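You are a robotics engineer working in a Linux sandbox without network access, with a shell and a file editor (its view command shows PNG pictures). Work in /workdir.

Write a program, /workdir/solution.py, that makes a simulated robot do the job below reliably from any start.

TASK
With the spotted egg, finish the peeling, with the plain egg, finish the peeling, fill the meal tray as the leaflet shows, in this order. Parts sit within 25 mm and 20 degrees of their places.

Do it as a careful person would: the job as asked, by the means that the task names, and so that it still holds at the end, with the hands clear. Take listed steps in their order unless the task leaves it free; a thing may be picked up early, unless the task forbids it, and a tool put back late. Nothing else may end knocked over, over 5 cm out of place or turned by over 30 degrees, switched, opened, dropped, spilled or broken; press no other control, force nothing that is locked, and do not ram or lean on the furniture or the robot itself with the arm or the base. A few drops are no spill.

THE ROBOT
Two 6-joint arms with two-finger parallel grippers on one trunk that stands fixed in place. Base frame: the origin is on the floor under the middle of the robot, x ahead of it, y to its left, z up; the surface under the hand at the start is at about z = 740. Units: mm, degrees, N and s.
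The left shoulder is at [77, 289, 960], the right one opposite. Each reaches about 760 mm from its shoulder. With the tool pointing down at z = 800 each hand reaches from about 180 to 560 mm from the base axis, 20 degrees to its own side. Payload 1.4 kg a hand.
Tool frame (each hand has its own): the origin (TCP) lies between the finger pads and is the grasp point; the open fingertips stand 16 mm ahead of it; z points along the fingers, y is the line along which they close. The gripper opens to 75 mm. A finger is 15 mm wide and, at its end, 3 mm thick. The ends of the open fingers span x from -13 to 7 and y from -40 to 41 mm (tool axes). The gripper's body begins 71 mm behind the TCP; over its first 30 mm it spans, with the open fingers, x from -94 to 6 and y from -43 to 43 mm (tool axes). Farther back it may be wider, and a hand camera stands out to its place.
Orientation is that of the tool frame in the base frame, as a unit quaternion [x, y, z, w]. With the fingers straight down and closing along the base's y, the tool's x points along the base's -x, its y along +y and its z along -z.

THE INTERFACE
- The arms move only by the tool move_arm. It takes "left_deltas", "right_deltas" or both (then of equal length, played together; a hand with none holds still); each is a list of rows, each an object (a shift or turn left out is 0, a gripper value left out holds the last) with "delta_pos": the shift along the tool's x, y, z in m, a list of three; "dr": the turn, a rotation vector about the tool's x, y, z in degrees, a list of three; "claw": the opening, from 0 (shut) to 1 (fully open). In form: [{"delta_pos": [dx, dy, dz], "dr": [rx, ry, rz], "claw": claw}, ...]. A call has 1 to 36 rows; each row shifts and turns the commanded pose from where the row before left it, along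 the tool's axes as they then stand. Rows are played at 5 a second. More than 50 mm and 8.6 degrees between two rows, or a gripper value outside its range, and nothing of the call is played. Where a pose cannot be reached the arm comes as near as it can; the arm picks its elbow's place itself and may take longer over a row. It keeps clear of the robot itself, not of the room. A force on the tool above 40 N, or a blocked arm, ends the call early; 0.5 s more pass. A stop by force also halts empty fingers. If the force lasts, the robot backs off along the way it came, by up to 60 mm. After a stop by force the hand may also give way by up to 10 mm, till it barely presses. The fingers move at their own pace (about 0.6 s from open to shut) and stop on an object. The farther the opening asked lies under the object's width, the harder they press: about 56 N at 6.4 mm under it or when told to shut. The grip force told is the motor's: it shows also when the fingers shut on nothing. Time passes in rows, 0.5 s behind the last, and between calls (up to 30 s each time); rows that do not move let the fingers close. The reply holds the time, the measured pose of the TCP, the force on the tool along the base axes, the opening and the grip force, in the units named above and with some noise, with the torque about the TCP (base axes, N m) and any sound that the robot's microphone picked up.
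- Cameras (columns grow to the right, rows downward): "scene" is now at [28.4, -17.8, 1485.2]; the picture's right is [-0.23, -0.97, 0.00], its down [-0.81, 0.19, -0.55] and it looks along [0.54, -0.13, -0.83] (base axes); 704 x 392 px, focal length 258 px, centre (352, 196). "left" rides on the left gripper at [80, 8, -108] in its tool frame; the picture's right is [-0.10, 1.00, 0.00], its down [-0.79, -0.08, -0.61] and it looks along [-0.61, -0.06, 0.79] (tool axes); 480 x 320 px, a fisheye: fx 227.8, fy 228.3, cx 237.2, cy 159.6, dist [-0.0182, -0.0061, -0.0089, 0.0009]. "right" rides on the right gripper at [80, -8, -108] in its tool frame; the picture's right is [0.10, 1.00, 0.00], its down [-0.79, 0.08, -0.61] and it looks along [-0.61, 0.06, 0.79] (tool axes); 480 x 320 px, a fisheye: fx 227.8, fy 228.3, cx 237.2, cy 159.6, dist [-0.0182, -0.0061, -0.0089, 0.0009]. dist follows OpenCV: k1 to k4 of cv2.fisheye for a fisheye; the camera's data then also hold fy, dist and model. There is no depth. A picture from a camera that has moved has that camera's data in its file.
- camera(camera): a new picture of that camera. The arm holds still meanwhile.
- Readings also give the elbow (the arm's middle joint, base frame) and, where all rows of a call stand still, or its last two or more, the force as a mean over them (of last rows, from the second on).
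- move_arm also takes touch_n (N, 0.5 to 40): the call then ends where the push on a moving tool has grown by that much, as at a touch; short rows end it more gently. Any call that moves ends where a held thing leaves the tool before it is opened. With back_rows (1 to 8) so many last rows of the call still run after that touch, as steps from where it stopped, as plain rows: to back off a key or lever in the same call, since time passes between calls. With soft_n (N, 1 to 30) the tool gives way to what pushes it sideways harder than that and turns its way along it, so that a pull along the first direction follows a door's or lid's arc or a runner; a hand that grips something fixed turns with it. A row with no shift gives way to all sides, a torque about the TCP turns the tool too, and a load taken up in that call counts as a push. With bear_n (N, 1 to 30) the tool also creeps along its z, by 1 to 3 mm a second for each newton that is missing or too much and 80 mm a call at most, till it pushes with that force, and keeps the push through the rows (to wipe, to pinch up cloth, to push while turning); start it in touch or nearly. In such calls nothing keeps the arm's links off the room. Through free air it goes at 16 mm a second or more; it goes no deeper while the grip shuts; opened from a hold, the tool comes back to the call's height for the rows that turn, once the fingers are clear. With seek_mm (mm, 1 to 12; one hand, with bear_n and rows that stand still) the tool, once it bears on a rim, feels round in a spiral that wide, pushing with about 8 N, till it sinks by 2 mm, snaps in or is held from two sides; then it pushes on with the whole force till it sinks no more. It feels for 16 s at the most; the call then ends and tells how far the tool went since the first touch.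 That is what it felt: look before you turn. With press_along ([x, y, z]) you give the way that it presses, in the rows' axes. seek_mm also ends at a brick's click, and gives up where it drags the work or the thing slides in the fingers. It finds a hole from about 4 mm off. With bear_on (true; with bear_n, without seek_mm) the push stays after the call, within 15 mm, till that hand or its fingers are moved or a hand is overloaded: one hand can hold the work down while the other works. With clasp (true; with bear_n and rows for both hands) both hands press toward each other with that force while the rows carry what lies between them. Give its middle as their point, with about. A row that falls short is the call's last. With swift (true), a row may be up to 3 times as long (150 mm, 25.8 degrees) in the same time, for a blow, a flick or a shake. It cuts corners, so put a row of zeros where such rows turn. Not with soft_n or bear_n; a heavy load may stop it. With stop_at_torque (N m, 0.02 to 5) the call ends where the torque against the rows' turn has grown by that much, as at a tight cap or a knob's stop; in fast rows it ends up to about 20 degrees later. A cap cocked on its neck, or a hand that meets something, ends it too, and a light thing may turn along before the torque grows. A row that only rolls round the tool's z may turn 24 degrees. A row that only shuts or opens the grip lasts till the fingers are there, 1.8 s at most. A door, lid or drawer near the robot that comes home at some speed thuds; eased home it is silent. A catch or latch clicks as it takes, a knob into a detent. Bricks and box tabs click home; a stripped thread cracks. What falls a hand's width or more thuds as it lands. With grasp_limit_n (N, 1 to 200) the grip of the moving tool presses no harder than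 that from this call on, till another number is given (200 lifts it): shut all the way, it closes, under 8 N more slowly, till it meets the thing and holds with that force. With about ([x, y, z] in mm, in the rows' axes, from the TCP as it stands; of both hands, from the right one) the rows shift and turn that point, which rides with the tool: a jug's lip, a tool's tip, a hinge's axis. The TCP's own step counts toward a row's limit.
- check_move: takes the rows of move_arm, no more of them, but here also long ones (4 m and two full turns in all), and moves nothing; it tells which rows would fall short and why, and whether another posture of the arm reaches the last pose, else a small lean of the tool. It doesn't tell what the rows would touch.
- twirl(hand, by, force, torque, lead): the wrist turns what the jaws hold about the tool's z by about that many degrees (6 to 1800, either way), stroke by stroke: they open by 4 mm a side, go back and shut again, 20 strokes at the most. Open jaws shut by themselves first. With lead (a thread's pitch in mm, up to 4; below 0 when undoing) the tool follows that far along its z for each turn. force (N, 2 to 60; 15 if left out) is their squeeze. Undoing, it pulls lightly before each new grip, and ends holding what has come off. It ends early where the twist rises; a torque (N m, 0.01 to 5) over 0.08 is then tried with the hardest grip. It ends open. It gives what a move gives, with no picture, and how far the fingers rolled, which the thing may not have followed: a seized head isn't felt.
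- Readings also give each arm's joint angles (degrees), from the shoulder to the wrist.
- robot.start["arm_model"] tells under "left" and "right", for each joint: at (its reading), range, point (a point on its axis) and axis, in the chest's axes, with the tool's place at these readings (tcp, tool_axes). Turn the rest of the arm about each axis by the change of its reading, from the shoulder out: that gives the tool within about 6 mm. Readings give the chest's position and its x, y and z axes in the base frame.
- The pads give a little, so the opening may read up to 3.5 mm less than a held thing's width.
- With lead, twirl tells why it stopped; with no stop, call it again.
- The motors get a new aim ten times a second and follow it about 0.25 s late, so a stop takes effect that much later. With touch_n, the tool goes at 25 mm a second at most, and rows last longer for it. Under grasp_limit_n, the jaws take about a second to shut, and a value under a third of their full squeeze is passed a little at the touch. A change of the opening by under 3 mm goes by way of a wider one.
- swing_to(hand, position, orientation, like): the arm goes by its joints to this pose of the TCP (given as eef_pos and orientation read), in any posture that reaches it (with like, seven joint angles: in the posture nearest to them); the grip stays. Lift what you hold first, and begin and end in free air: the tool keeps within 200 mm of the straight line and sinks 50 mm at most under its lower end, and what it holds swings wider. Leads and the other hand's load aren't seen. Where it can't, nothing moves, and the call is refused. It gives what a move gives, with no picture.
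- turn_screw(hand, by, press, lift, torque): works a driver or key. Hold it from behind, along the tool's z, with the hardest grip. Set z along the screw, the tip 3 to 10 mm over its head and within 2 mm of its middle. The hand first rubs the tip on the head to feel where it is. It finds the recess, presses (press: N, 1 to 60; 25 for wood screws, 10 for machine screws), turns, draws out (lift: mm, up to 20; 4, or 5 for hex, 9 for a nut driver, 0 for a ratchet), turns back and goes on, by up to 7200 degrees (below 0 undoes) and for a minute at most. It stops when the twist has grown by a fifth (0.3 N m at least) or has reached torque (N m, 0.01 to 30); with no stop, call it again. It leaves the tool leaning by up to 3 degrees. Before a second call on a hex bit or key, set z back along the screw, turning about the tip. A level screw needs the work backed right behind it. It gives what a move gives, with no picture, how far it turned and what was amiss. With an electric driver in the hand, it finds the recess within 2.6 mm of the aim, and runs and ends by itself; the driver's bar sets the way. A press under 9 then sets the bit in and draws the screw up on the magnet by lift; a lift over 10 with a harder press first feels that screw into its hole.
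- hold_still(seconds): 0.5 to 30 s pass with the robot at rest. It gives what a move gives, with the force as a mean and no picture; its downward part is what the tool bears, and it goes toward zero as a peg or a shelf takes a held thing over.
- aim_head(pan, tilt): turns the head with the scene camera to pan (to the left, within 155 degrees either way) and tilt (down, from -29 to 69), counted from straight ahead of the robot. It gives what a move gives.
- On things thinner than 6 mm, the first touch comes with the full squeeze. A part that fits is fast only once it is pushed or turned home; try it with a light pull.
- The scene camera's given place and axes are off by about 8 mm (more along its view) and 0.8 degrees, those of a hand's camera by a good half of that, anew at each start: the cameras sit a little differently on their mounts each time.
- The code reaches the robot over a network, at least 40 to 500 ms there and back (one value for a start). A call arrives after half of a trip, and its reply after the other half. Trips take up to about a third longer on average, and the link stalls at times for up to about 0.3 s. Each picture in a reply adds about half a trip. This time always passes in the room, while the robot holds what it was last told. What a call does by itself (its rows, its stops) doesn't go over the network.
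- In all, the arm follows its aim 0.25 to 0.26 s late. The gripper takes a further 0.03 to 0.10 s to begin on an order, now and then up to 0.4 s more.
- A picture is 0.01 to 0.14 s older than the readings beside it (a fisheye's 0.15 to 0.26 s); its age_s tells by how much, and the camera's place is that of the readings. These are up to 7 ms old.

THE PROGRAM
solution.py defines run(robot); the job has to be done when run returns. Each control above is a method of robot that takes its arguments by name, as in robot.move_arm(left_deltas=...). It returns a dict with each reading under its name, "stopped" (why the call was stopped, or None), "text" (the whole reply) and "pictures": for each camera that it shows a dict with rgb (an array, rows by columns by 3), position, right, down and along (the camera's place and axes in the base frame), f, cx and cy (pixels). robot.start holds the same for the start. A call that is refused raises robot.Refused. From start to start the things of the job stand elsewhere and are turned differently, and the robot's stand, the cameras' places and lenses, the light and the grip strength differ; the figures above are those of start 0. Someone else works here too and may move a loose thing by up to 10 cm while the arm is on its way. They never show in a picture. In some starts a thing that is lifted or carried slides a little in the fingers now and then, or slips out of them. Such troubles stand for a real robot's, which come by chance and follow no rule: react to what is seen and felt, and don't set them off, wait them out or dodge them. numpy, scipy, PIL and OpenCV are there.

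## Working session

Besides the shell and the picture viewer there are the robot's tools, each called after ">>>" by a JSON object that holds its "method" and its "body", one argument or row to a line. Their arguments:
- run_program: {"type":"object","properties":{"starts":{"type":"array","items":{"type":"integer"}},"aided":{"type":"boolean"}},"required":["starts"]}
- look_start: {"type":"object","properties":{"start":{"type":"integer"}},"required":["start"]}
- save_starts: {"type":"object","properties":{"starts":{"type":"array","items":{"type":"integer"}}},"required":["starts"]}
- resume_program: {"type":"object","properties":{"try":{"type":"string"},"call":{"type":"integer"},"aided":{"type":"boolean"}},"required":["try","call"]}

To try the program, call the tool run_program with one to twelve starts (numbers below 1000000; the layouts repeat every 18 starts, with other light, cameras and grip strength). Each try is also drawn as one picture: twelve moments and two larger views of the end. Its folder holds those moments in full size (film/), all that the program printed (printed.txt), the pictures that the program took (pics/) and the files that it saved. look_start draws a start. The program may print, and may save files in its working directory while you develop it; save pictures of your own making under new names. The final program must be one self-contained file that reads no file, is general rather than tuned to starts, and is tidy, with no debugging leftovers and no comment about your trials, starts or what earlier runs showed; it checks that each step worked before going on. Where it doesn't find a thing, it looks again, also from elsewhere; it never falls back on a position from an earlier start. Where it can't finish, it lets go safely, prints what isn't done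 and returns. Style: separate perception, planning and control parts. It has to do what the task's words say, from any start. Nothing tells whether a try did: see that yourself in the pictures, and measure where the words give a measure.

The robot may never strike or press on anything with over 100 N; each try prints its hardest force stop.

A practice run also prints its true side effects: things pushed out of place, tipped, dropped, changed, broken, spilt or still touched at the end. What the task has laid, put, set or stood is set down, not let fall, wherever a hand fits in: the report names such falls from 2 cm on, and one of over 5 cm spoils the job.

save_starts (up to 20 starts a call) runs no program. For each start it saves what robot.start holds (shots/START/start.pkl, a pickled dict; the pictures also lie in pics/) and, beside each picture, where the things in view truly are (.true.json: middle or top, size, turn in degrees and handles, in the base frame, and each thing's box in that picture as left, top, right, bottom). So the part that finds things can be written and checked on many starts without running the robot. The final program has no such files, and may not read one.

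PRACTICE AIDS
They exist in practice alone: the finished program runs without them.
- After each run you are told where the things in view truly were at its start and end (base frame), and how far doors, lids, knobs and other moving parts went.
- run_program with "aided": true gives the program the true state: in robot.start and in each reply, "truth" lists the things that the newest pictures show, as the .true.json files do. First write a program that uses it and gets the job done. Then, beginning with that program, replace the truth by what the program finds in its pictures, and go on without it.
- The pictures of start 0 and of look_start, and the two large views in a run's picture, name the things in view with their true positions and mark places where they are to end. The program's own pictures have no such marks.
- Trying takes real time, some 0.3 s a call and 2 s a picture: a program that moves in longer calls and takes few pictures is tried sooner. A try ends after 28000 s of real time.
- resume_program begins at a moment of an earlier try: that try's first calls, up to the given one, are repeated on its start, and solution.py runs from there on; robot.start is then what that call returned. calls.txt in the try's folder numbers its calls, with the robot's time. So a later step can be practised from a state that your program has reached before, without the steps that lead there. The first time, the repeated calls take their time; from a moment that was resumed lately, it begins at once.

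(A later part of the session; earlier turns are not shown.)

```bash
cd /workdir && cat src/c_planning.py
```

```text
# ======================================================================
# Planning
# ======================================================================

HOVER = 55.0            # how far the hand waits and looks above a grasp or a place
RELEASE_GAP = 2.0       # room that each finger needs to let go
SLACK = 2.5             # how much less room will do for a move that is under way
PINCHED = 100.0         # a move that costs this much is too tight to begin, though one that is under way goes on
PLATFORM_EDGE, PLATFORM_TOP = 180.0, 900.0


# ---------------------------------------------------------------- clearance

def hand_model():
    """Points on the hand (tool frame): x, y, z, how it moves with the half opening, room it needs."""
    sections = ((16, (-6, 0, 6), 3, 0), (10, (-9, 7), 4.5, 0), (4, (-13, -3, 7), 6, 0), (-3, (-18, 7), 8, 0),
                (-11, (-24, -8, 7), 10, 1), (-30, (-48, -20, 7), 17, 2), (-52, (-92, -64, -36, -14, 7), 27, 4))
    fingers = [(x, side * y, z, side, room) for z, xs, thickness, room in sections
               for x in xs for y in (0, thickness) for side in (1, -1)]
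    body = [(x, y, z, 0, 5) for x in (-94, -60, -27, 6) for y in (-43, 0, 43) for z in (-60, -100)]
    camera_and_wrist = [(90, 0, -121, 0, 28), (45, 0, -110, 0, 22), (-44, 0, -166, 0, 60)]
    return np.array(fingers + body + camera_and_wrist, float)


HAND = hand_model()
FINGERTIPS = HAND[HAND[:, 2] >= 10]


def hand_points(model, tools, openings):
    return transform(tools, model[:, :3] + np.multiply.outer(np.divide(openings, 2), model[:, 3])[..., None] * Y)


def distance_to_things(things, points):
    """Distance to the nearest of the things. A food makes way for a light push, so reaching into one counts for less."""
    distance = np.full(points.shape[:-1], 99.0)
    for thing in things:
        radius = np.hypot(*thing.kind.half[:2])
        near = (abs(points - at(thing.pose)) < np.array([radius, radius, thing.kind.half[2]]) + 75).all(-1)
        gap = thing.distance(points[near])
        distance[near] = np.minimum(distance[near], gap if thing.kind in HOLLOWS else gap - gap.clip(-6, 0) * 5 / 6)
    return distance


def distance_to_room(table, points, top=True):
    """Distance to the robot's platform, the leaflet and the table top."""
    distance = np.maximum(points[..., 0] - PLATFORM_EDGE, points[..., 2] - PLATFORM_TOP)
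    if top:
        distance = np.minimum(distance, points[..., 2] - TABLE_Z)
    if table.leaflet is not None:
        local = transform(inverse(table.leaflet @ turn(Y, LEAFLET_LEAN)), points)
        outside = np.maximum(np.maximum(-local[..., 0], abs(local[..., 1]) - LEAFLET_WIDTH / 2), local[..., 2] - LEAFLET_LENGTH)
        distance = np.minimum(distance, outside - 8)
    return distance


def others(table, thing):
    return [other for other in table.things if other is not thing]


def hand_clearance(table, things, tools, openings, model=HAND):
    points = hand_points(model, tools, openings)
    return (np.minimum(distance_to_things(things, points), distance_to_room(table, points)) - model[:, 4]).min(-1)


def ring_round(kind, height):
    """Points round a food (its own frame) at a height above its underside."""
    inset = kind.edge - np.sqrt(kind.edge ** 2 - max(kind.edge - height, 0) ** 2)
    ring = rounded_rectangle(*(2 * (kind.half[:2] - inset)), kind.corner - inset, height - kind.half[2])
    return along_loop(ring, 11.0)[0]


def side_room(table, thing, poses):
    """Room beside a food that lies at each of these poses."""
    ring = np.vstack([ring_round(thing.kind, height) for height in (8, thing.kind.half[2] + 2)])
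    points = transform(levelled(poses), ring)
    things = others(table, thing)
    room = distance_to_things([other for other in things if other.kind not in HOLLOWS], points)
    for vessel in (other for other in things if other.kind in HOLLOWS):
        room = np.minimum(room, vessel.distance(points, floor=False))
    return room.min(-1)


def lifted(tools, height=HOVER):
    return shift(height * Z) @ tools


def raised(tools, height=HOVER):
    """The poses higher up in the plane of the fingers, in which the open hand comes and goes."""
    closing = tools[..., :3, 1]
    up = Z - closing * closing[..., 2:]
    return shift(height * up / up[..., 2:].clip(0.3)) @ tools


def shortfall(value, plenty, least, slack=0.0):
    """A cost that is 0 from `plenty` on and grows to 1 at `least`. Below that it is pinched for a `slack`, then endless."""
    cost = ramp(value, plenty, least) ** 2 + (value < least) * PINCHED * (1 + least - value)
    return np.where(value < least - slack, np.inf, cost)


def nearness(tools, pose):
    """1 for tool poses that lie over or under a pose and are turned like it, falling to 0 for others."""
    return ramp(norm((at(tools) - at(pose))[..., :2]), 80, 10) * ramp(angle_between(tools, pose), 40, 0)


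def habit_cost(arm, tools):
    """Cost for leaving the pose that the arm has, and for going back to one where it met a setback."""
    return 1.5 * (1 - nearness(tools, arm.pose)) + sum(2.5 * nearness(tools, pose) for pose in arm.shunned)


def posture_cost(arm, tools):
    """Cost of working at these poses: for slanting, and for coming near the end of the arm's reach."""
    lean, tilt = np.degrees(np.arcsin(tools[..., 2, :2].clip(-1, 1))).T * [[-1], [1]]
    margin = arm.reach_margin(tools, lifted, raised)
    return ((lean - 5) / 35) ** 2 + (tilt / 25) ** 2 + 3 * shortfall(margin, 18, 2, 1.5) + habit_cost(arm, tools)


def crowding_cost(table, thing, tools, widths, gaps, least):
    """Cost for the want of room when the hand comes down to these poses with its fingers
    `gaps` away from a thing, and closes on it."""
    around = others(table, thing)
    room = np.minimum(hand_clearance(table, around, tools, widths + 2 * gaps),
                      hand_clearance(table, around, tools, widths + gaps / 2, FINGERTIPS))
    free = room >= least - SLACK
    for height in (12, 30):
        room[free] = np.minimum(room[free], hand_clearance(table, around, raised(tools[free], height), (widths + 2 * gaps)[free]))
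    return 4 * shortfall(room, 7, least, SLACK)


# ---------------------------------------------------------------- grasps

@dataclass
class Grasps:
    """Ways of gripping one thing; each field has one entry for each way."""
    tool: np.ndarray
    width: np.ndarray
    gap: np.ndarray
    cost: np.ndarray

    def __getitem__(self, which):
        return Grasps(*(field[which] for field in vars(self).values()))

    def __add__(self, other):
        return Grasps(*map(np.concatenate, zip(vars(self).values(), vars(other).values())))


def width_along(kind, directions):
    """What the fingers must span to close on a food along these directions (its own frame)."""
    if kind in (EGG, TANGERINE):
        return norm(directions * kind.size)
    dx, dy, dz = abs(directions).T
    if kind is TUB:
        return kind.size[1] + 10 * dz
    square = np.hypot(dy, dz)
    return (kind.size[1] + 13 * dx) / square + (kind is TEMPEH) * kind.size[2] * dz


def either_way(*values):
    return sorted({0, *values, *np.negative(values)})


def tools_at(thing, closing, lean, tilt, overlap, offset=0.0, height=0.0):
    """Tool poses whose fingertips reach `overlap` past a point of a thing, and the widths that they span.
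    The point lies `offset` along the thing and `height` above its middle."""
    frame = levelled(thing.pose)
    tools = (frame @ shift(np.outer(offset, X) + np.outer(height, Z)) @ tool_attitude(closing, lean, tilt)
             @ shift(np.outer(overlap - FINGERTIP, Z) + np.outer(np.clip(overlap / 5, 0, 3), X)))
    return tools, width_along(thing.kind, (inverse(frame) @ tools)[:, :3, 1])


def with_gaps(tools, widths, costs):
    """Grasps with a generous and with a tight gap between the open fingers and the thing."""
    gaps = np.minimum(9, (FULL_OPENING - 2 - widths) / 2)
    grasps = Grasps(tools, widths, gaps, costs) + Grasps(tools, widths, np.minimum(gaps, 4.5), costs + 1)
    return grasps[grasps.gap > 4]


def grasps_for(thing, far=False):
    """Candidate grasps for carrying a food. Those for a `far` one reach farther, and will do for a short way."""
    kind = thing.kind
    closings = np.arange(0, 360, 15) if kind.period in (0, 360) else [90, 270]
    leans = np.r_[np.arange(-31, 48, 6), 50, 53] if not far else np.r_[np.arange(-31, 42, 6), np.arange(44, 54, 1.5)]
    tilts = either_way(*{TEMPEH: (), TUB: (10, 20) if far else ()}.get(kind, (10, 20, 28)))
    heights = kind.half[2] - np.array([6.5, 4]) if kind in (TEMPEH, TUB) else [0]
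    offsets = either_way(*{ROLL: (12, 24, 34, 42), TEMPEH: (10, 20)}.get(kind, ()))
    offsets = [offset for offset in offsets if far or abs(offset) < 0.21 * kind.size[0]]
    closing, lean, tilt, overlap, offset, height = combinations(closings, leans, tilts, [10, 6], offsets, heights)
    tools, widths = tools_at(thing, closing, lean, tilt, overlap, offset, height)
    lengthwise = abs(dot(tools[:, :3, 1], thing.pose[:3, 0])) * (kind.period > 0)
    grasps = with_gaps(tools, widths, 40 * lengthwise ** 2 * (1 - lengthwise ** 2) + (offset / 22) ** 2
                       + ((10 - overlap) / 6) ** 2 + (height - heights[0]) / 3)
    return grasps + scoops_for(thing) if far and kind is ROLL else grasps


def scoops_for(roll):
    """Grasps of a far roll with the hand on its side, and the lower finger just above the floor."""
    closing, lean, tilt, offset = combinations(np.add.outer([90, 270], either_way(10)).ravel(), np.arange(-37, 44, 5),
                                               np.outer([-1, 1], [37, 42, 47, 52, 56]).ravel(), either_way(12, 24, 34))
    tools, widths = tools_at(roll, closing, lean, tilt, np.ones(len(lean)), offset, np.zeros(len(lean)))
    gaps = np.full(len(lean), 5.0)
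    lowest = hand_points(FINGERTIPS, tools, widths + 2 * gaps)[..., 2].min(-1)
    tools = shift(np.outer(at(roll.pose)[2] - ROLL.half[2] + 1.5 - lowest, Z)) @ tools
    return Grasps(tools, widths, gaps, (offset / 18) ** 2 + (wrap(closing, 90) / 8) ** 2)


def is_scoop(tool):
    return abs(tool[2, 1]) > 0.55


def gripped(thing, tool):
    """The pose of a thing in the tool's frame, once the closing fingers have squared and centred it."""
    skew = wrap(yaw_of(tool @ turn(Z, 90)) - 90 - yaw_of(thing.pose), 180) * (thing.kind.period == 180)
    hold = inverse(nudged(tool, np.r_[0, 0, 0, -skew * Z])) @ thing.pose
    return shift(-at(hold) * Y) @ hold


def is_close(A, B, looks):
    """Whether what a hand sees from one pose still holds at another; after some looks, less will do."""
    return norm(at(A) - at(B)) < 18 + 6 * looks and angle_between(A, B) < 14 + 3 * looks


def feasible_grasps(table, arm, thing, grasps, batch=250):
    """Those grasps that the arm can take, with their whole cost, in batches from the cheapest on."""
    fingertips = hand_points(np.array([[0, 4, FINGERTIP, 1], [0, -4, FINGERTIP, -1]]), grasps.tool, grasps.width)
    costs = grasps.cost + posture_cost(arm, grasps.tool) + litter_at(table, fingertips, 16).sum(-1) / 50
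    grasps = replace(grasps, cost=costs)[np.argsort(costs)[:np.isfinite(costs).sum()]]
    for first in range(0, len(grasps.cost), batch):
        some = grasps[first:first + batch]
        least = some.cost[0]
        some.cost = some.cost + crowding_cost(table, thing, some.tool, some.width, some.gap, 1.0)
        clear = hand_clearance(table, [thing], some.tool, some.width + 2 * some.gap) > 0
        yield least, some[np.isfinite(some.cost) & clear]


# ---------------------------------------------------------------- places

@dataclass
class Places:
    """Poses in which a thing may be laid down, and what each costs."""
    pose: np.ndarray
    cost: np.ndarray
    play: float = RELEASE_GAP   # room that the hand needs there on each side


def with_slants(kind, poses, costs, fine=False):
    """Places at these level poses, with the slants at which a kind may be let go; if `fine`, with more of them."""
    rolls = {EGG: np.arange(-180, 180, 12), ROLL: either_way(8, 15), TANGERINE: either_way(12), TEMPEH: either_way(7)}
    pitches = {EGG: either_way(9), TANGERINE: either_way(12)}.get(kind, either_way(4, 8) if fine else [0])
    which, roll, pitch = combinations(np.flatnonzero(np.isfinite(costs)), rolls.get(kind, [0]), pitches)
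    per_roll, per_pitch = {EGG: (0, 1 / 9), TANGERINE: (1 / 12, 1 / 9), ROLL: (1 / 12, 1 / 4)}.get(kind, (1 / 6, 1 / 4))
    return Places(poses[which] @ turn(Y, pitch) @ turn(X, roll), costs[which] + (per_roll * roll) ** 2 + (per_pitch * pitch) ** 2)


def places_near(table, thing, target, hand, fine=False):
    """The target and those poses near it that will do as well; unless `fine`, only a few of them."""
    kind = thing.kind
    yaws = np.arange(0, 360, 15) if not kind.period else np.add.outer(np.arange(0, 360, kind.period), either_way(4, 8)).ravel()
    inward = np.outer([6, 12], unit((arm_base(hand) - at(target)) * [1, 1, 0]))
    moves = np.vstack([inward, transform(attitude(target), np.stack(combinations(*[either_way(2.5, 5, 8)] * 2, [0]), -1))])
    move, yaw = combinations(np.arange(len(moves)), yaws)
    poses = shift(moves[move]) @ target @ turn(Z, yaw)
    twins = [replace(food, pose=meal_place(table, food)) for food in others(table, thing) if food.kind is kind]
    left_for_twin = distance_to_things(twins, transform(poses, ring_round(kind, kind.half[2]))).min(-1)
    costs = ((norm(moves[move]) / 9) ** 2 + (wrap(yaw, kind.period or 15) / (4 if kind is EGG else 7)) ** 2
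             + 3 * shortfall(side_room(table, thing, poses), 4, -1, SLACK) + 4 * ramp(left_for_twin, 10, 0) ** 2)
    aside = costs.reshape(len(moves), -1)[len(inward):]
    aside[aside.argsort(0).argsort(0) >= (25 if fine else 1)] = np.inf
    return with_slants(kind, poses, costs, fine)


def meal_place(table, thing):
    """Where the leaflet puts a food."""
    x, y, yaw = next(row[2:] for row in MEAL if row[0] == thing.name)
    pose = table.tray.pose @ level([x, y, 0], yaw)
    return level(table.at_rest(thing.kind, at(pose)), yaw_of(pose))


def is_served(table, food, distance, angle):
    """Whether a food lies in its compartment, and within a distance and an angle of the leaflet's place."""
    if food.pose is None or table.tray.pose is None:
        return False
    place = meal_place(table, food)
    turned = wrap(yaw_of(food.pose) - yaw_of(place), 180) * (food.kind.period > 0)
    foot = transform(inverse(table.tray.pose) @ levelled(food.pose), ring_round(food.kind, 8))
    inside = hollow_distance(TRAY, foot, False).max() < (9 if food.kind is TUB else 5)
    return inside and norm(at(food.pose) - at(place)) < distance and abs(turned) < angle


def release_opening(table, thing, tool, width):
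    """How wide the fingers may open to let go without pushing what stands beside them."""
    openings = np.minimum(width + 2 * np.arange(RELEASE_GAP, 8), FULL_OPENING)
    room = hand_clearance(table, others(table, thing), np.stack([tool] * len(openings)), openings)
< truncated lines 293-361 >
...relay_places(table, arms, thing, target):
    """Free places at which one of the arms could grip a thing in the way that its target calls for."""
    grasps = grasps_for(thing)
    lowest = (hand_points(HAND, grasps.tool, grasps.width + 18)[..., 2] - HAND[:, 4]).min(-1)
    grasps = grasps[lowest > at(thing.pose)[2] - thing.kind.half[2] + 1.5]
    last = cheapest(arms, lambda arm, bound: best_place(
        table, arm, thing, grasps, places_near(table, thing, target, arm.hand), bound))
    if last is None:
        return None
    hold = inverse(levelled(thing.pose)) @ last.grasp.tool

    def cost_of(poses):
        cost = posture_cost(last.arm, poses @ hold) + norm(at(poses) - at(thing.pose)) / 150
        cost[norm((at(poses) - arm_base(last.arm.hand))[:, :2]) > 520] += 3
        some = np.argsort(cost)[:1500]
        crowding = np.full(len(cost), np.inf)
        crowding[some] = crowding_cost(table, thing, poses[some] @ hold, np.full(len(some), last.grasp.width), 9.0, 1.0)
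        return cost + crowding

    positions = ground_grid(np.array([470.0, -60, 0]), (190, 450), 35)
    return with_slants(thing.kind, *free_places(table, thing, positions, yaw_of(thing.pose) + np.arange(0, 360, 20), cost_of))


def spare_places(table, thing):
    """Free places within easy reach, not far from a held thing."""
    def cost_of(poses):
        return norm(at(poses) - at(thing.pose)) / 110 + 4 * ramp(strain(thing.kind, poses), 500, 650)

    yaws = yaw_of(thing.pose) + np.arange(-60, 61, 20)
    return with_slants(thing.kind, *free_places(table, thing, ground_grid(at(thing.pose), 308, 28), yaws, cost_of, 400), True)


# ---------------------------------------------------------------- far things

def strain(kind, poses):
    """How hard a thing is to reach: its distance from the handier arm, and more if a long one lies crosswise."""
    def for_hand(hand):
        across = np.sin(np.radians(yaw_of(poses) - azimuth(hand, at(poses)))) ** 2
        return norm((at(poses) - arm_base(hand))[..., :2]) + 120 * across * (kind.period == 180)

    return np.minimum(*map(for_hand, SIDE))


def distance_out(thing):
    """How far a thing lies from the nearer arm."""
    return min(norm((at(thing.pose) - arm_base(hand))[:2]) for hand in SIDE)


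def nearer_roll_first(table):
    """The rolls are alike, so let the first be the one that is easier to reach; it may lie in the other's way."""
    rolls = [food for food in table.things if food.kind is ROLL]
    for roll, pose in zip(rolls, sorted((roll.pose for roll in rolls), key=lambda pose: strain(ROLL, pose))):
        roll.pose = pose


def nearer_places(table, thing):
    """Free places not far off at which a far thing would be easier to grip."""
    def cost_of(poses):
        gain = strain(thing.kind, thing.pose) - strain(thing.kind, poses)
        return 10 * shortfall(gain, 170, 15) + norm(at(poses) - at(thing.pose)) / 120

    yaws = yaw_of(thing.pose) + np.arange(-80, 81, 20)
    return with_slants(thing.kind, *free_places(table, thing, ground_grid(at(thing.pose), 330, 26), yaws, cost_of, 700))


def pressing_poses(arm, thing):
    """Tool poses that lay the shut fingers flat on top of a thing, and their costs."""
    offset, heading, pitch, roll, past = combinations(
        either_way(*{ROLL: (20, 36), TEMPEH: (18,)}.get(thing.kind, ())), either_way(10, 20),
        np.arange(36, 70, 4), [-90, -75, 75, 90], [30, 24, 18, 12, 6])
    points = transform(thing.pose, np.outer(offset, X)) + (thing.kind.half[2] + 25) * Z
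    yaw = azimuth(arm.hand, points) + heading
    tools = (level(points, yaw) @ shift(np.outer(past, X)) @ tool_attitude(90, pitch) @ turn(Z, roll) @ shift(-FINGERTIP * Z))
    for _ in range(5):
        gaps = thing.distance(hand_points(HAND[HAND[:, 2] > -20], tools, np.zeros(len(tools)))).min(-1)
        tools = shift(-np.outer(gaps, Z)) @ tools
    costs = (3 * shortfall(arm.reach_margin(tools), 8, 1.5) + (heading / 20) ** 2 + (offset / 30) ** 2
             + ((30 - past) / 11) ** 2 + abs(abs(roll) - 90) / 40 + abs(pitch - 52) / 30 + 2 * habit_cost(arm, tools))
    best = np.argsort(costs)[:min(400, np.isfinite(costs).sum())]
    return tools[best], costs[best]


def plan_draw(table, arm, thing, bound=np.inf):
    """The move that presses the fingers on a far thing and draws it nearer, short of the others; or None."""
    def crowding(tools):
        return 4 * shortfall(hand_clearance(table, others(table, thing), lifted(tools, -3), np.zeros(len(tools))), 10, 1)

    tools, costs = pressing_poses(arm, thing)
    if not len(tools):
        return None
    costs, move = costs + crowding(tools), None
    aside, length = combinations(either_way(20, 40, 60, 80), [15, 26, 38, 50])
    strokes = shift(-length[:, None] * turn(Z, azimuth(arm.hand, at(thing.pose)) + aside)[:, :3, 0])
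    gains = strain(thing.kind, thing.pose) - strain(thing.kind, strokes @ thing.pose)
    least_room = min(2, side_room(table, thing, thing.pose[None])[0] - 0.2)
    worth = 8 * shortfall(gains, 50, 2) + 4 * shortfall(side_room(table, thing, strokes @ thing.pose), 25, least_room)
    for k in np.argsort(worth):
        if worth[k] + costs.min() >= bound:
            break
        total = worth[k] + costs + crowding(strokes[k] @ tools)
        if total.min() < bound:
            tool, bound = tools[total.argmin()], total.min()
            move = Move(arm, Grasps(tool, 0.0, 0.0, bound), strokes[k] @ tool, bound)
    return move


# ---------------------------------------------------------------- peeling

# A piece of shell comes off when something has slid some way over it: the pads do that on the
# flanks, and the floor of the dish on the underside and the blunt end.

RUB_FROM, RUB_TO = 3.0, 16.0    # how far the fingertips reach past the egg's middle before and after a rub
SCOUR_SWAY = 9.0                # how far an egg is drawn over the floor to each side


def off_flanks(egg, tools):
    """Angle between the line along which the fingers close and the line through an egg's flanks."""
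    return np.degrees(np.arccos(abs(tools[:, :3, 1] @ egg.pose[:3, 1]).clip(0, 1)))


def plan_rub(table, arm, egg, bound=np.inf):
    """The move whose grasp is the lower end of a stroke down an egg's flanks; or None."""
    closing, lean, tilt = combinations(np.add.outer([90, 270], either_way(8)).ravel(), np.arange(-22, 27, 4), either_way(5))
    tools, widths = tools_at(egg, closing, lean, tilt, np.full(len(lean), RUB_TO - 1))
    costs = (wrap(closing, 90) / 6) ** 2 + (lean / 14) ** 2 + (tilt / 5) ** 2 + shortfall(-off_flanks(egg, tools), -15, -34)
    best = min((some[some.cost.argmin()] for _, some in feasible_grasps(table, arm, egg, with_gaps(tools, widths, costs))
                if len(some.cost)), key=lambda grasp: grasp.cost, default=None)
    return Move(arm, best, best.tool, best.cost) if best is not None and best.cost < bound else None


def side_grasps(egg):
    """Grasps across an egg with the camera over its blunt end; best with the pads on its flanks,
    where they can't catch another piece."""
    closing, lean, tilt, overlap = combinations([90], np.arange(-34, 54, 6), either_way(6, 12, 18, 26), [9, 6])
    tools, widths = tools_at(egg, closing, lean, tilt, overlap)
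    return with_gaps(tools, widths, np.minimum(off_flanks(egg, tools) / 11, 3) ** 2 + (overlap < 9))


def places_in_dish(table, arm, egg, cost_of):
    """The cheapest free level poses for an egg in the dish, and their costs.
    `cost_of` gets the poses and how far each lies beyond the middle of the dish."""
    outward = unit((at(table.dish.pose) - arm_base(arm.hand)) * [1, 1, 0])
    grid = transform(table.dish.pose, ground_grid(np.zeros(3), DISH.half[:2] - 38, 11).reshape(-1, 3))
    yaws = yaw_of(egg.pose) + np.arange(-180, 180, 20)
    return free_places(table, egg, grid, yaws, lambda poses: (
        cost_of(poses, dot(at(poses) - at(table.dish.pose), outward)) + abs(wrap(yaw_of(poses) - yaw_of(egg.pose))) / 90), 150)


def resting_places(table, arm, egg):
    """Clean places on the near side of the dish where an egg lies with its flanks level and with room all round,
    and from which the hand can tip it onto its blunt end."""
    tipping = tool_attitude(90, -28) @ shift(-7 * Z)

    def cost_of(poses, beyond):
        beside = transform(poses, np.array([[42.0, 0, 0], [-42, 0, 0], [0, 36, 0], [0, -36, 0]]))
        room = distance_to_things(others(table, egg), beside + 5 * Z).min(-1)
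        return (litter_at(table, at(poses), 26) / 25 + litter_at(table, beside, 14).sum(-1) / 100
                + 4 * ramp(room, 12, -6) ** 2 + ((beyond + 22) / 22) ** 2 + np.minimum(posture_cost(arm, poses @ tipping), 12))

    poses, costs = places_in_dish(table, arm, egg, cost_of)
    which, roll, pitch = combinations(np.arange(len(costs)), np.arange(-180, 180, 10), either_way(8))
    return Places(poses[which] @ turn(Y, pitch) @ turn(X, roll), costs[which] + (pitch / 7) ** 2
                  + np.minimum((wrap(roll, 180) / 9) ** 2, 9 + abs(wrap(roll, 180)) / 10) + 5 * (abs(roll) > 90))


def scouring_places(table, arm, egg, piece):
    """Clean places on the far side of the dish where an egg would touch the floor with a piece of its shell."""
    def cost_of(poses, beyond):
        return litter_at(table, at(poses), 24) / 40 + 16 * ramp(beyond, 60, -20) ** 2 + norm(at(poses) - at(egg.pose)) / 60

    poses, costs = places_in_dish(table, arm, egg, cost_of)
    roll_now = np.degrees(np.arctan2(egg.pose[2, 1], egg.pose[2, 2]))
    rolls, pitches = (roll_now + np.array(either_way(12)), [-68, -73, -78]) if piece == CAP else (either_way(12, 24), either_way(11, 22))
    which, roll, pitch = combinations(np.arange(len(costs)), rolls, pitches)
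    poses = poses[which] @ turn(Y, pitch) @ turn(X, roll)
    poses[:, 2, 3] += norm(poses[:, 2, :3] * EGG.half) - EGG.half[2]
    off_floor = np.degrees(np.arccos(np.clip(poses[:, 2, :3] @ (X if piece == CAP else Z), -1, 1)))
    costs = costs[which] + 4 * shortfall(-off_floor, -12, -26 if piece == CAP else -31)
    return Places(poses[np.isfinite(costs)], costs[np.isfinite(costs)], SCOUR_SWAY)


# ---------------------------------------------------------------- paths

UPRIGHT = 999   # in place of a pull: the way leads through an upright pose near the arm's base


def parking(hand):
    """A tool pose beside the work, out of the way of the other arm and of the scene camera."""
    return shift([260, 470 * SIDE[hand], 980]) @ tool_attitude(90 + 35 * SIDE[hand])


def viewpoint(arm, thing, bound):
    """The move to a pose from which a hand's camera overlooks a thing; None if the arm has none."""
    heading, lean, distance = combinations(np.arange(-60, 61, 20), [5, 15, 25, 40], [250, 220, 290, 330, 400])
    tools = tool_attitude(azimuth(arm.hand, at(thing.pose)) + 90 + heading, lean)
    tools = shift(at(thing.pose)) @ tools @ shift(-CAMERA_IN_TOOL - np.outer(distance, unit(np.array([-0.35, 0, 0.94]))))
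    costs = (3 * shortfall(arm.reach_margin(tools), 25, 5) + abs(lean - 15) / 20 + 8 * ramp(distance, 250, 410)
             + abs(heading) / 50 + 2 * habit_cost(arm, tools))
    return Move(arm, None, tools[costs.argmin()], costs.min()) if costs.min() < bound else None


def waypoint(hand, tool):
    """A tool pose as azimuth, radius, height, closing direction against the azimuth, tilt and lean."""
    closing, tilt, lean = Rotation.from_matrix((tool @ turn(Y, 180))[:3, :3]).as_euler('ZXY', degrees=True)
    swing, offset = azimuth(hand, at(tool)), at(tool) - arm_base(hand)
    return np.array([swing, norm(offset[:2]), at(tool)[2], wrap(closing - swing), tilt, -lean])


def pose_at(hand, waypoints):
    swing, radius, z, closing, tilt, lean = waypoints.T
    position = np.c_[radius * np.cos(np.radians(swing)), radius * np.sin(np.radians(swing)), z] + arm_base(hand) * [1, 1, 0]
    return shift(position) @ tool_attitude(swing + closing + 90, lean, tilt)


def lookouts(hand):
    """Tool poses from which a hand's camera sees wide stretches of the table."""
    return pose_at(hand, np.array([[swing * SIDE[hand], 380, 970, 0, 0, 0] for swing in (5, -35)], float))


def eased(length):
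    """Shares of a leg for its rows, starting and ending softly; `length` is in full-speed rows."""
    share = np.linspace(0, 1, 2 + int(1.5 * length))[1:]
    return share * share * (3 - 2 * share)


def straight(start, goal, pace):
    """Rows along a straight line, of at most `pace` mm each."""
    step = step_between(start, goal)
    return nudged(start, np.outer(eased(max(norm(step[:3]) / pace, norm(step[3:]) / min(7, pace / 3))), step))


def arc(hand, start, goal, pull, pace):
    """Rows that swing round the arm's base from one waypoint to another, drawn in by `pull` half way."""
    def poses(share):
        return pose_at(hand, start + np.outer(share, goal - start) - np.outer(np.sin(np.pi * share) * pull, np.eye(6)[1]))

    probe = poses(np.linspace(0, 1, 21))
    fastest = max(norm(np.diff(at(probe), axis=0)).max() / pace, angle_between(probe[:-1], probe[1:]).max() / min(7.5, pace / 5))
    return poses(eased(20 * fastest))


def plan_path(table, arm, goal, opening, load=None):
    """Rows from the arm's pose to a goal, over the things between, and no higher than need be.
    `load` is the thing in the hand."""
    things = others(table, load)
    pace, wanted = (45, 22) if load is None else (30, 13)

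    def clearance(tools):
        room = hand_clearance(table, things, tools, np.full(len(tools), opening))
        if load is not None:
            points = np.vstack([ring_round(load.kind, height) for height in (1, 8, load.kind.half[2])])
            points = transform(tools @ inverse(arm.pose) @ levelled(load.pose), points)
            room = np.minimum(room, np.minimum(distance_to_things(things, points), distance_to_room(table, points)).min(-1))
        return room

    first, last = waypoint(arm.hand, arm.pose), waypoint(arm.hand, goal)
    ends = np.stack([arm.pose, goal])
    end_room, spare = clearance(ends), min(0.0, arm.reach_margin(ends).min()) - 0.5
    options = []
    for rise, pull in sorted(zip(*combinations([0, 15, 35, 65, 110, 170], [0, 40, 100, 180, UPRIGHT])), key=lambda o: o[0] + o[1] / 4):
        a, b = (np.r_[end[:2], max(end[2], min(first[2], last[2]) + rise), end[3:]] for end in (first, last))
        upright = np.array([(a[0] + b[0]) / 2, 450, max(a[2], b[2]), 0, 0, 10])
        across = [(a, upright, 0), (upright, b, 0)] if pull == UPRIGHT else [(a, b, pull)]
        rows = np.vstack([arc(arm.hand, *leg, pace) for leg in ((first, a, 0), *across, (b, last, 0))
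                          if norm(leg[1] - leg[0]) > 0.01] or [goal[None]])
        needed = np.min(end_room[:, None] - 2 + 0.15 * norm(at(rows) - at(ends)[:, None]), 0).clip(max=wanted)
        lack = max(0, np.max(needed - clearance(rows))) + 3 * max(0, spare - arm.reach_margin(rows).min())
        if lack == 0:
            return rows
        options.append((lack, len(options), rows))
    return min(options)[2]
```

```bash
cd /workdir && cat src/e_job.py
```

```text
# ======================================================================
# The job
# ======================================================================

HEAD_AIMS = ((-5, 56), (-25, 50), (15, 50), (-5, 66))
LAST_LOOK = 28.0            # height above a grasp from which the hand aims for the last time
CARRY_HEIGHT = 44.0
RUB_FORCE, EGG_FORCE, FIRM_FORCE, SCOUR_FORCE, FAR_FORCE = 2, 8, 15, 20, 30
SCOUR_DEPTHS = (19, 25)     # how far the command lies below the floor for a first and a second try
DRAW_DEPTH, SCOOP_DEPTH = 20, 20
REMOTE = 705.0              # from this distance on, a thing that escapes the fingers may end out of reach
SHELL_AREA = 450.0          # the least that shows of a loose piece, in mm²
SHELL_THICKNESS = 1.7       # what a piece adds to the opening once it is loose under a pad


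class Job:
    def __init__(self, robot):
        self.robot = robot
        self.table = Table()
        self.arms = [Arm(robot, hand) for hand in SIDE]
        self.active = self.arms[0]      # the arm that moved last
        self.held = None                # the thing in its hand
        self.hold = None                # the pose of that thing in the tool's frame
        self.held_width = 0.0
        self.setback = None             # the setback that is still to be recovered from
        self.shown = []                 # the things that the last look showed

    # ------------------------------------------------------------ moving about

    def travel(self, arm, goal, opening=FULL_OPENING):
        """Take an arm over the things to a pose, with the other arm out of the way."""
        for other in self.arms:
            if other is not arm:
                self.park(other)
        self.fly(arm, goal, opening)

    def fly(self, arm, goal, opening=FULL_OPENING):
        self.active = arm
        if self.held is None:
            arm.trim = np.zeros(6)
            arm.follow(plan_path(self.table, arm, goal, opening), opening)
        else:
            arm.trim = np.r_[3 * Z, 0, 0, 0]
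            arm.follow(plan_path(self.table, arm, goal, arm.opening, self.held))
            self.track(arm)

    def is_parked(self, arm):
        return norm(at(arm.pose) - at(parking(arm.hand))) < 40

    def park(self, *arms):
        for arm in arms:
            if not self.is_parked(arm):
                self.fly(arm, parking(arm.hand))

    def track(self, arm):
        """Let the held thing's pose follow the hand."""
        if self.held is not None:
            self.held.pose = arm.pose @ self.hold

    def is_holding(self, arm):
        return self.held is not None and arm.opening > self.held_width - 14

    # ------------------------------------------------------------ looking

    def wide_views(self):
        """Views of the whole table: the scene camera's with several aims, then those of the hands."""
        for pan, tilt in HEAD_AIMS:
            self.park(*self.arms)
            self.robot.aim_head(pan=pan, tilt=tilt)
            picture = self.robot.camera(camera='scene')['pictures']['scene']
            yield View(picture, camera_pose(picture))
        for arm in self.arms:
            for tool in lookouts(arm.hand):
                self.travel(arm, tool)
                yield arm.look()

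    def find_all(self):
        """Look over the table, from one place after another, until everything has been seen."""
        table = self.table
        for view in self.wide_views():
            survey(view, table, [thing for thing in table.everything if thing.pose is None])
            if table.things == table.everything:
                return

    def look(self, arm, *wanted):
        """Look with a hand's camera, and correct the arm and the things near it. The wanted things must show."""
        view, tool = arm.look(), arm.pose
        if self.held is not None:
            if not self.is_holding(arm):
                raise Setback(f'the {self.held.name} has slipped out')
            self.track(arm)
            pose = fit_held(view, self.held, tool)
            if pose is not None:
                self.held.pose, self.hold = pose, inverse(tool) @ pose
            hide_food(view, self.held)
        self.shown, error = inspect(view, self.table, tool, (4, 2) if arm.gaugings else (8, 3), wanted, self.held)
        arm.correct(error, any(thing.kind in HOLLOWS for thing in self.shown))
        self.track(arm)
        for thing in wanted:
            if thing not in self.shown:
                raise Lost(thing)
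        return view.moved(arm.pose @ inverse(tool))

    def overlook(self, thing, *more):
        """A view from above that shows a thing, and maybe more."""
        require(thing, *more)
        move = cheapest(self.arms, lambda arm, bound: viewpoint(arm, thing, bound))
        if move is None:
            raise Stuck(thing)
        self.travel(move.arm, move.place)
        return self.look(move.arm, thing, *more)

    def examine(self, *things):
        """Like overlook, from other sides if need be; None if no view shows the things."""
        views = []
        return views[0] if self.persist(lambda: views.append(self.overlook(*things)), lambda: views, 4) else None

    def seek(self, thing):
        """Look for a lost thing where it last was, then wherever a wide view shows one like it."""
        def is_there():
            with suppress(Setback):
                self.overlook(thing)
                return True

        last, ruled_out = thing.pose, []
        if is_there():
            return
        for view in self.wide_views():
            if not survey(view, self.table, [thing], ruled_out):
                continue
            if thing.pose is last or is_there():
                return
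            ruled_out.append(at(thing.pose))
            if last is None:
                thing.pose = None
            else:
                note_pose(self.table, thing, last)
                last = thing.pose

    # ------------------------------------------------------------ gripping

    def approach(self, thing, move, plan, above=raised, opening=FULL_OPENING):
        """Bring the hand over a thing, and return the move as `plan(arm, bound)` renews it after each look."""
        arm = move.arm
        for looks in range(6):
            self.travel(arm, above(move.grasp.tool), opening)
            self.look(arm, thing)
            move = plan(arm, np.inf)
            if move is None:
                raise Setback(f'no way to get at the {thing.name}')
            if is_close(arm.pose, above(move.grasp.tool), looks):
                return move
        raise Setback(f'the hand did not come to rest over the {thing.name}')

    def reach_for(self, thing, move, plan):
        """Bring the open fingers just above a thing, and aim them for the last time."""
        move = self.approach(thing, move, plan)
        grasp, before = move.grasp, thing.pose
        move.arm.come_over(grasp.tool, LAST_LOOK, raised, grasp.width + 2 * grasp.gap)
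        self.look(move.arm, thing)
        if norm(at(thing.pose) - at(before)) > 12:
            raise Setback(f'the {thing.name} has moved')
        grasp.tool = shift(at(thing.pose) - at(before)) @ grasp.tool
        return move

    def pick_up(self, thing, grasps_of, places_for, force):
        """Take a thing with a grasp that suits one of the places that `places_for(arm, fine)` gives;
        returns the move, or None if no arm has one."""
        def plan(arm, bound):
            return plan_move(self.table, arm, thing, grasps_of(thing), places_for(arm, False), bound)

        move = cheapest(self.arms, plan)
        if move is None:
            return None
        move = self.reach_for(thing, move, plan)
        arm, grasp = move.arm, move.grasp
        arm.come_down(grasp.tool)
        if is_scoop(grasp.tool):
            arm.settle(grasp.tool, 2.0, (1, 1, 0))
            arm.rest_on_floor(grasp.tool, SCOOP_DEPTH)
        else:
            arm.settle(grasp.tool, 2.0)
        arm.grip(force)
        if not -9 < arm.opening - grasp.width < 7:
            raise Missed(thing)
        self.held, self.hold, self.held_width = thing, gripped(thing, arm.pose), arm.opening
        self.lift(arm)
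        return move

    def lift(self, arm):
        arm.go(lifted(arm.pose, CARRY_HEIGHT), 10)
        self.track(arm)

    def placing(self, arm, places_for):
        """The tool's pose for the best of the places that the held thing can be brought to."""
        grasp = Grasps(arm.pose[None], np.array([arm.opening + 1]), np.array([RELEASE_GAP]), np.zeros(1))
        move = best_place(self.table, arm, self.held, grasp, places_for(arm, True))
        if move is None:
            raise Setback(f'no room to set the {self.held.name} down')
        return move.place

    def carry(self, arm, place, places_for, *vessel):
        """Carry the held thing over a place, renewing that after each look; returns the place."""
        for looks in range(5):
            self.travel(arm, lifted(place, CARRY_HEIGHT))
            self.look(arm, *vessel)
            place = self.placing(arm, places_for)
            if is_close(arm.pose, lifted(place, CARRY_HEIGHT), looks):
                break
        return place

    def lay_down(self, arm, place, places_for, *vessel):
        """Set the held thing down at the best of the places, and see where it has come to rest."""
        thing = self.held
        place = self.carry(arm, place, places_for, *vessel)
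        arm.come_over(place, LAST_LOOK, lifted)
        arm.take_up_slack()
        arm.go(lifted(place, -2), 9)
        self.let_go(arm, release_opening(self.table, thing, arm.pose, arm.opening + 1.5))
        self.look(arm, thing)

    def let_go(self, arm, opening):
        """Open the fingers as far as there is room, lift the hand if it is among the things, and open it fully."""
        self.track(arm)
        if self.held is not None:
            note_pose(self.table, self.held, self.held.pose)
            self.held = None
        for egg in self.table.eggs:
            egg.certainty = 0.0
        arm.set_fingers(opening)
        if at(arm.pose)[2] < TABLE_Z + 75:
            arm.go(raised(arm.pose, HOVER + 5), 15)
        arm.set_fingers(FULL_OPENING, 2)

    def transfer(self, thing, places_for, *vessel, far=False):
        """Move a thing to one of the places; False if no arm can."""
        force = EGG_FORCE if thing.kind is EGG else FAR_FORCE if far and thing.kind.period else FIRM_FORCE
        move = self.pick_up(thing, lambda thing: grasps_for(thing, far), places_for, force)
        if move is not None:
            self.lay_down(move.arm, move.place, places_for, *vessel)
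        return move is not None

    def draw_nearer(self, thing):
        """Draw a thing that is too far to grip a little nearer, with the fingers laid on top of it; False if no arm can."""
        def plan(arm, bound):
            return plan_draw(self.table, arm, thing, bound)

        move = cheapest(self.arms, plan)
        if move is None:
            return False
        move = self.approach(thing, move, plan, lifted, 0.0)
        move.arm.draw(move.grasp.tool, move.place, DRAW_DEPTH)
        self.look(move.arm, thing)
        return True

    # ------------------------------------------------------------ setbacks

    def set_aside(self, arm):
        """Set the held thing down at the nearest free place."""
        self.track(arm)
        if at(self.held.pose)[2] < TABLE_Z + CARRY_HEIGHT:
            self.lift(arm)
        places = spare_places(self.table, self.held)
        self.lay_down(arm, self.placing(arm, lambda arm, fine: places), lambda arm, fine: places)

    def recover(self):
        """After a setback: set down what is held, lift the hand clear, and find what was lost."""
        arm, thing = self.active, self.held
        arm.shunned.append(arm.pose)
        arm.wait_for_fingers()
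        if self.is_holding(arm):
            self.set_aside(arm)
        else:
            self.let_go(arm, arm.opening + 10)
            if thing is not None:
                self.look(arm, thing)
        if isinstance(self.setback, Lost):
            self.seek(self.setback.thing)
            for food in self.table.contents(self.setback.thing):
                if food not in self.shown:
                    self.seek(food)
        self.setback = None

    def persist(self, step, done, tries):
        """Repeat a step until it is done, with a recovery after each setback."""
        for arm in self.arms:
            arm.shunned = []
        while tries > 0:
            try:
                if self.setback is not None:
                    self.recover()
                if not done():
                    step()
                if done():
                    return True
                tries -= 1
            except Setback as setback:
                print('Setback:', setback)
                self.setback = setback
                tries -= setback.tries_used
        return False

    # ------------------------------------------------------------ peeling

    def scour_egg(self, egg, piece, work):
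        """Take an egg up and rub a piece of its shell off on the floor of the dish, until that is seen to lie there."""
        table = self.table

        def scouring(arm, fine):
            return scouring_places(table, arm, egg, piece)

        def resting(arm, fine):
            return resting_places(table, arm, egg)

        move = self.pick_up(egg, side_grasps, scouring, SCOUR_FORCE)
        if move is None:
            return self.turn_egg(egg)
        arm = move.arm
        spot = self.carry(arm, move.place, scouring, table.dish) @ self.hold
        hover, before = arm.pose, litter_at(table, at(spot)[None], 36)

        def came_off():
            return litter_at(table, at(spot)[None], 36) > before + SHELL_AREA

        for depth in SCOUR_DEPTHS:
            place = spot @ inverse(self.hold)
            arm.come_over(place, LAST_LOOK, lifted)
            arm.scour(place, depth, SCOUR_SWAY + 5)
            work[piece] -= 0.3 if piece == UNDERSIDE else 0.2
            arm.go(hover, 12)
            self.look(arm)
            if came_off():
                work[piece] = 0
                break
        self.lay_down(arm, self.placing(arm, resting), resting, table.dish)
        if came_off():
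            work[piece] = 0

    def turn_egg(self, egg):
        """Lay an egg that can't be worked on where it is at a better place in the dish."""
        if not (self.transfer(egg, lambda arm, fine: resting_places(self.table, arm, egg), self.table.dish)
                or self.bring_nearer(egg)):
            raise Stuck(egg)

    def rub_flanks(self, egg, work):
        """Slide the lightly shut fingers down an egg's flanks, until both pieces are felt to come loose and part them."""
        def plan(arm, bound):
            return plan_rub(self.table, arm, egg, bound)

        move = cheapest(self.arms, plan) if self.table.dish.covers(at(egg.pose)) else None
        if move is None:
            return self.turn_egg(egg)
        move = self.reach_for(egg, move, plan)
        arm, top = move.arm, raised(move.grasp.tool, RUB_TO - RUB_FROM - 1)
        arm.come_down(top)
        for _ in range(3):
            arm.settle(top, 2.0)
            arm.grip(RUB_FORCE)
            if not -6 < arm.opening - move.grasp.width < 7:
                raise Missed(egg)
            parted = arm.opening + 1.6 * SHELL_THICKNESS
            work[FLANKS] -= arm.stroke_down(RUB_TO - RUB_FROM, lambda: arm.opening > parted) / 25
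            if arm.opening > parted:
                work[FLANKS] = 0
            if work[FLANKS] <= 0:
                break
            arm.set_fingers(arm.opening + 8)
            arm.go(top, 8)
        self.let_go(arm, release_opening(self.table, egg, arm.pose, arm.opening + 1.5))
        self.look(arm, egg)

    def peel(self, egg):
        """Take the shell off an egg. A piece is done with once it was seen or felt to come loose,
        or has been rubbed several times as far as a piece needs."""
        work = dict.fromkeys((UNDERSIDE, CAP, FLANKS), 1.0)

        def step():
            require(self.table.dish, egg)
            piece = next(piece for piece in work if work[piece] > 0)
            if piece == FLANKS:
                self.rub_flanks(egg, work)
            else:
                self.scour_egg(egg, piece, work)

        egg.peeled = self.persist(step, lambda: max(work.values()) <= 0, 24)
        return egg.peeled

    # ------------------------------------------------------------ filling the tray

    def bring_nearer(self, thing):
        """Carry a thing that is hard to get at to a handier spot, or draw it there; False if no arm can."""
        if thing not in self.shown:
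            self.overlook(thing)
            return True
        distance = distance_out(thing)
        if distance > REMOTE and self.draw_nearer(thing) and distance_out(thing) < distance - 4:
            return True
        nearer = nearer_places(self.table, thing)
        return self.transfer(thing, lambda arm, fine: nearer, far=True) or self.draw_nearer(thing)

    def serve(self, food):
        """Take a food to its place, by way of other spots if no arm can do it in one move."""
        table = self.table

        def places(arm, fine):
            return places_near(table, food, meal_place(table, food), arm.hand, fine)

        def step():
            require(table.tray, food)
            if self.transfer(food, places, table.tray):
                return
            relay = relay_places(table, self.arms, food, meal_place(table, food))
            if relay is None:
                raise Stuck(table.tray)
            if not (self.transfer(food, lambda arm, fine: relay) or self.bring_nearer(food)):
                raise Stuck(food)

        self.persist(step, lambda: is_served(table, food, 17, 15), 20)

    def confirm(self, food):
        """Whether a food lies well within the bounds of its place, by a look from above and, in doubt, from a second side."""
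        table = self.table

        def step():
            self.overlook(food, table.tray)
            self.active.shunned.append(self.active.pose)

        if is_served(table, food, 60, 90):
            self.persist(step, lambda: food in self.shown and is_served(table, food, 15, 12), 2)
        return is_served(table, food, 19, 15)

    def fill_tray(self):
        table = self.table
        view = self.examine(table.tray)
        if view is None:
            return
        table.tray.pose = tray_direction(view, table.tray.pose)
        nearer_roll_first(table)
        astray = table.foods
        for _ in range(3):
            for food in astray:
                self.serve(food)
            self.shown = []
            astray = [food for food in table.foods if not self.confirm(food)]
            if not astray:
                return

    # ------------------------------------------------------------ from start to end

    def work(self):
        table = self.table
        self.persist(self.find_all, lambda: table.things == table.everything, 1)
        self.examine(table.dish, *table.eggs)
        if all(self.peel(egg) for egg in table.eggs):
            self.fill_tray()

    def withdraw(self):
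        """Leave both hands empty and clear of the table."""
        def clear():
            return self.held is None and all(map(self.is_parked, self.arms))

        def lower_and_open():
            arm = self.active
            if self.held is not None:
                self.track(arm)
                arm.go(shift(self.table.at_rest(self.held.kind, at(self.held.pose)) - at(self.held.pose)) @ arm.pose, 6)
            self.let_go(arm, arm.opening + 10)

        for _ in range(3):
            if self.persist(lambda: self.park(*self.arms), clear, 3):
                return
            self.setback = None
            self.persist(lower_and_open, lambda: self.held is None, 1)

    def report(self):
        undone = [f'the {egg.name} is not peeled' for egg in self.table.eggs if not egg.peeled]
        undone += [f'the {food.name} is not in its place' for food in self.table.foods if not is_served(self.table, food, 25, 20)]
        print('Not done: ' + '; '.join(undone) + '.' if undone else 'Both eggs are peeled and the tray is filled.')


def run(robot):
    job = Job(robot)
    job.work()
    job.withdraw()
    job.report()
```

```bash
cd /workdir && sed -n 285,365p src/c_planning.py
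```

```text
    inside = hollow_distance(TRAY, foot, False).max() < (9 if food.kind is TUB else 5)
    return inside and norm(at(food.pose) - at(place)) < distance and abs(turned) < angle


def release_opening(table, thing, tool, width):
    """How wide the fingers may open to let go without pushing what stands beside them."""
    openings = np.minimum(width + 2 * np.arange(RELEASE_GAP, 8), FULL_OPENING)
    room = hand_clearance(table, others(table, thing), np.stack([tool] * len(openings)), openings)
    return openings[room >= min(1.5, room[0] - 0.3)].max()


@dataclass
class Move:
    """A way for one arm to grip a thing and to lay it down."""
    arm: object
    grasp: Grasps
    place: np.ndarray       # the tool's pose when the thing is down
    cost: float


def best_place(table, arm, thing, grasps, places, bound=np.inf):
    """The cheapest move with one of these grasps to one of these places, if it costs less than `bound`."""
    move = None
    for some in np.array_split(np.argsort(grasps.cost), 1 + len(grasps.cost) * len(places.cost) // 30000):
        grasp, place = combinations(some, np.arange(len(places.cost)))
        holds = inverse(thing.pose) @ grasps.tool
        cost = grasps.cost[grasp] + places.cost[place]
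        worthwhile = (cost < bound) & (dot(places.pose[place, 2, :3], holds[grasp, :3, 2]) < -0.45)
        grasp, place, cost = grasp[worthwhile], place[worthwhile], cost[worthwhile]
        tools = places.pose[place] @ holds[grasp]
        cost = cost + posture_cost(arm, tools)
        for batch in np.array_split(np.argsort(cost), 1 + len(cost) // 300):
            batch = batch[cost[batch] < bound]
            if not len(batch):
                break
            total = cost[batch] + crowding_cost(table, thing, tools[batch], grasps.width[grasp[batch]], places.play, -1.0)
            if total.min() < bound:
                best = batch[total.argmin()]
                move, bound = Move(arm, grasps[grasp[best]], tools[best], total.min()), total.min() - 0.2
    return move


def plan_move(table, arm, thing, grasps, places, bound=np.inf):
    """The cheapest move of a thing from where it lies to one of the places, or None."""
    move = None
    for least, some in feasible_grasps(table, arm, thing, grasps):
        if not len(places.cost) or least + places.cost.min() >= bound:
            break
        move = best_place(table, arm, thing, some, places, bound) or move
        bound = bound if move is None else move.cost - 0.3
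    return move


def cheapest(arms, plan):
    """The cheapest of the moves that plan(arm, bound) gives, or None."""
    best = None
    for arm in arms:
        best = plan(arm, PINCHED if best is None else best.cost) or best
    return best


def free_places(table, thing, positions, yaws, cost_of, most=120):
    """The cheapest level poses among these at which a food can lie by itself outside the tray, and their costs."""
    positions = np.array([table.at_rest(thing.kind, position) for position in positions.reshape(-1, 3)
                          if not table.tray.covers(position) and (thing.kind is EGG or not table.dish.covers(position))])
    which, yaw = combinations(np.arange(len(positions)), yaws)
    poses = level(positions[which], yaw)
    around = distance_to_room(table, transform(poses, ring_round(thing.kind, 8)), top=False).min(-1)
    on_bare_table = at(poses)[:, 2] < TABLE_Z + thing.kind.half[2] + 1
    cost = 3 * shortfall(np.minimum(side_room(table, thing, poses), around), 35, 4) + 3 * thing.peeled * on_bare_table
    poses, cost = poses[np.isfinite(cost)], cost[np.isfinite(cost)]
    cost = cost + cost_of(poses)
    keep = np.argsort(cost)[:min(most, np.isfinite(cost).sum())]
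    return poses[keep], cost[keep]


def relay_places(table, arms, thing, target):
    """Free places at which one of the arms could grip a thing in the way that its target calls for."""
    grasps = grasps_for(thing)
    lowest = (hand_points(HAND, grasps.tool, grasps.width + 18)[..., 2] - HAND[:, 4]).min(-1)
    grasps = grasps[lowest > at(thing.pose)[2] - thing.kind.half[2] + 1.5]
```

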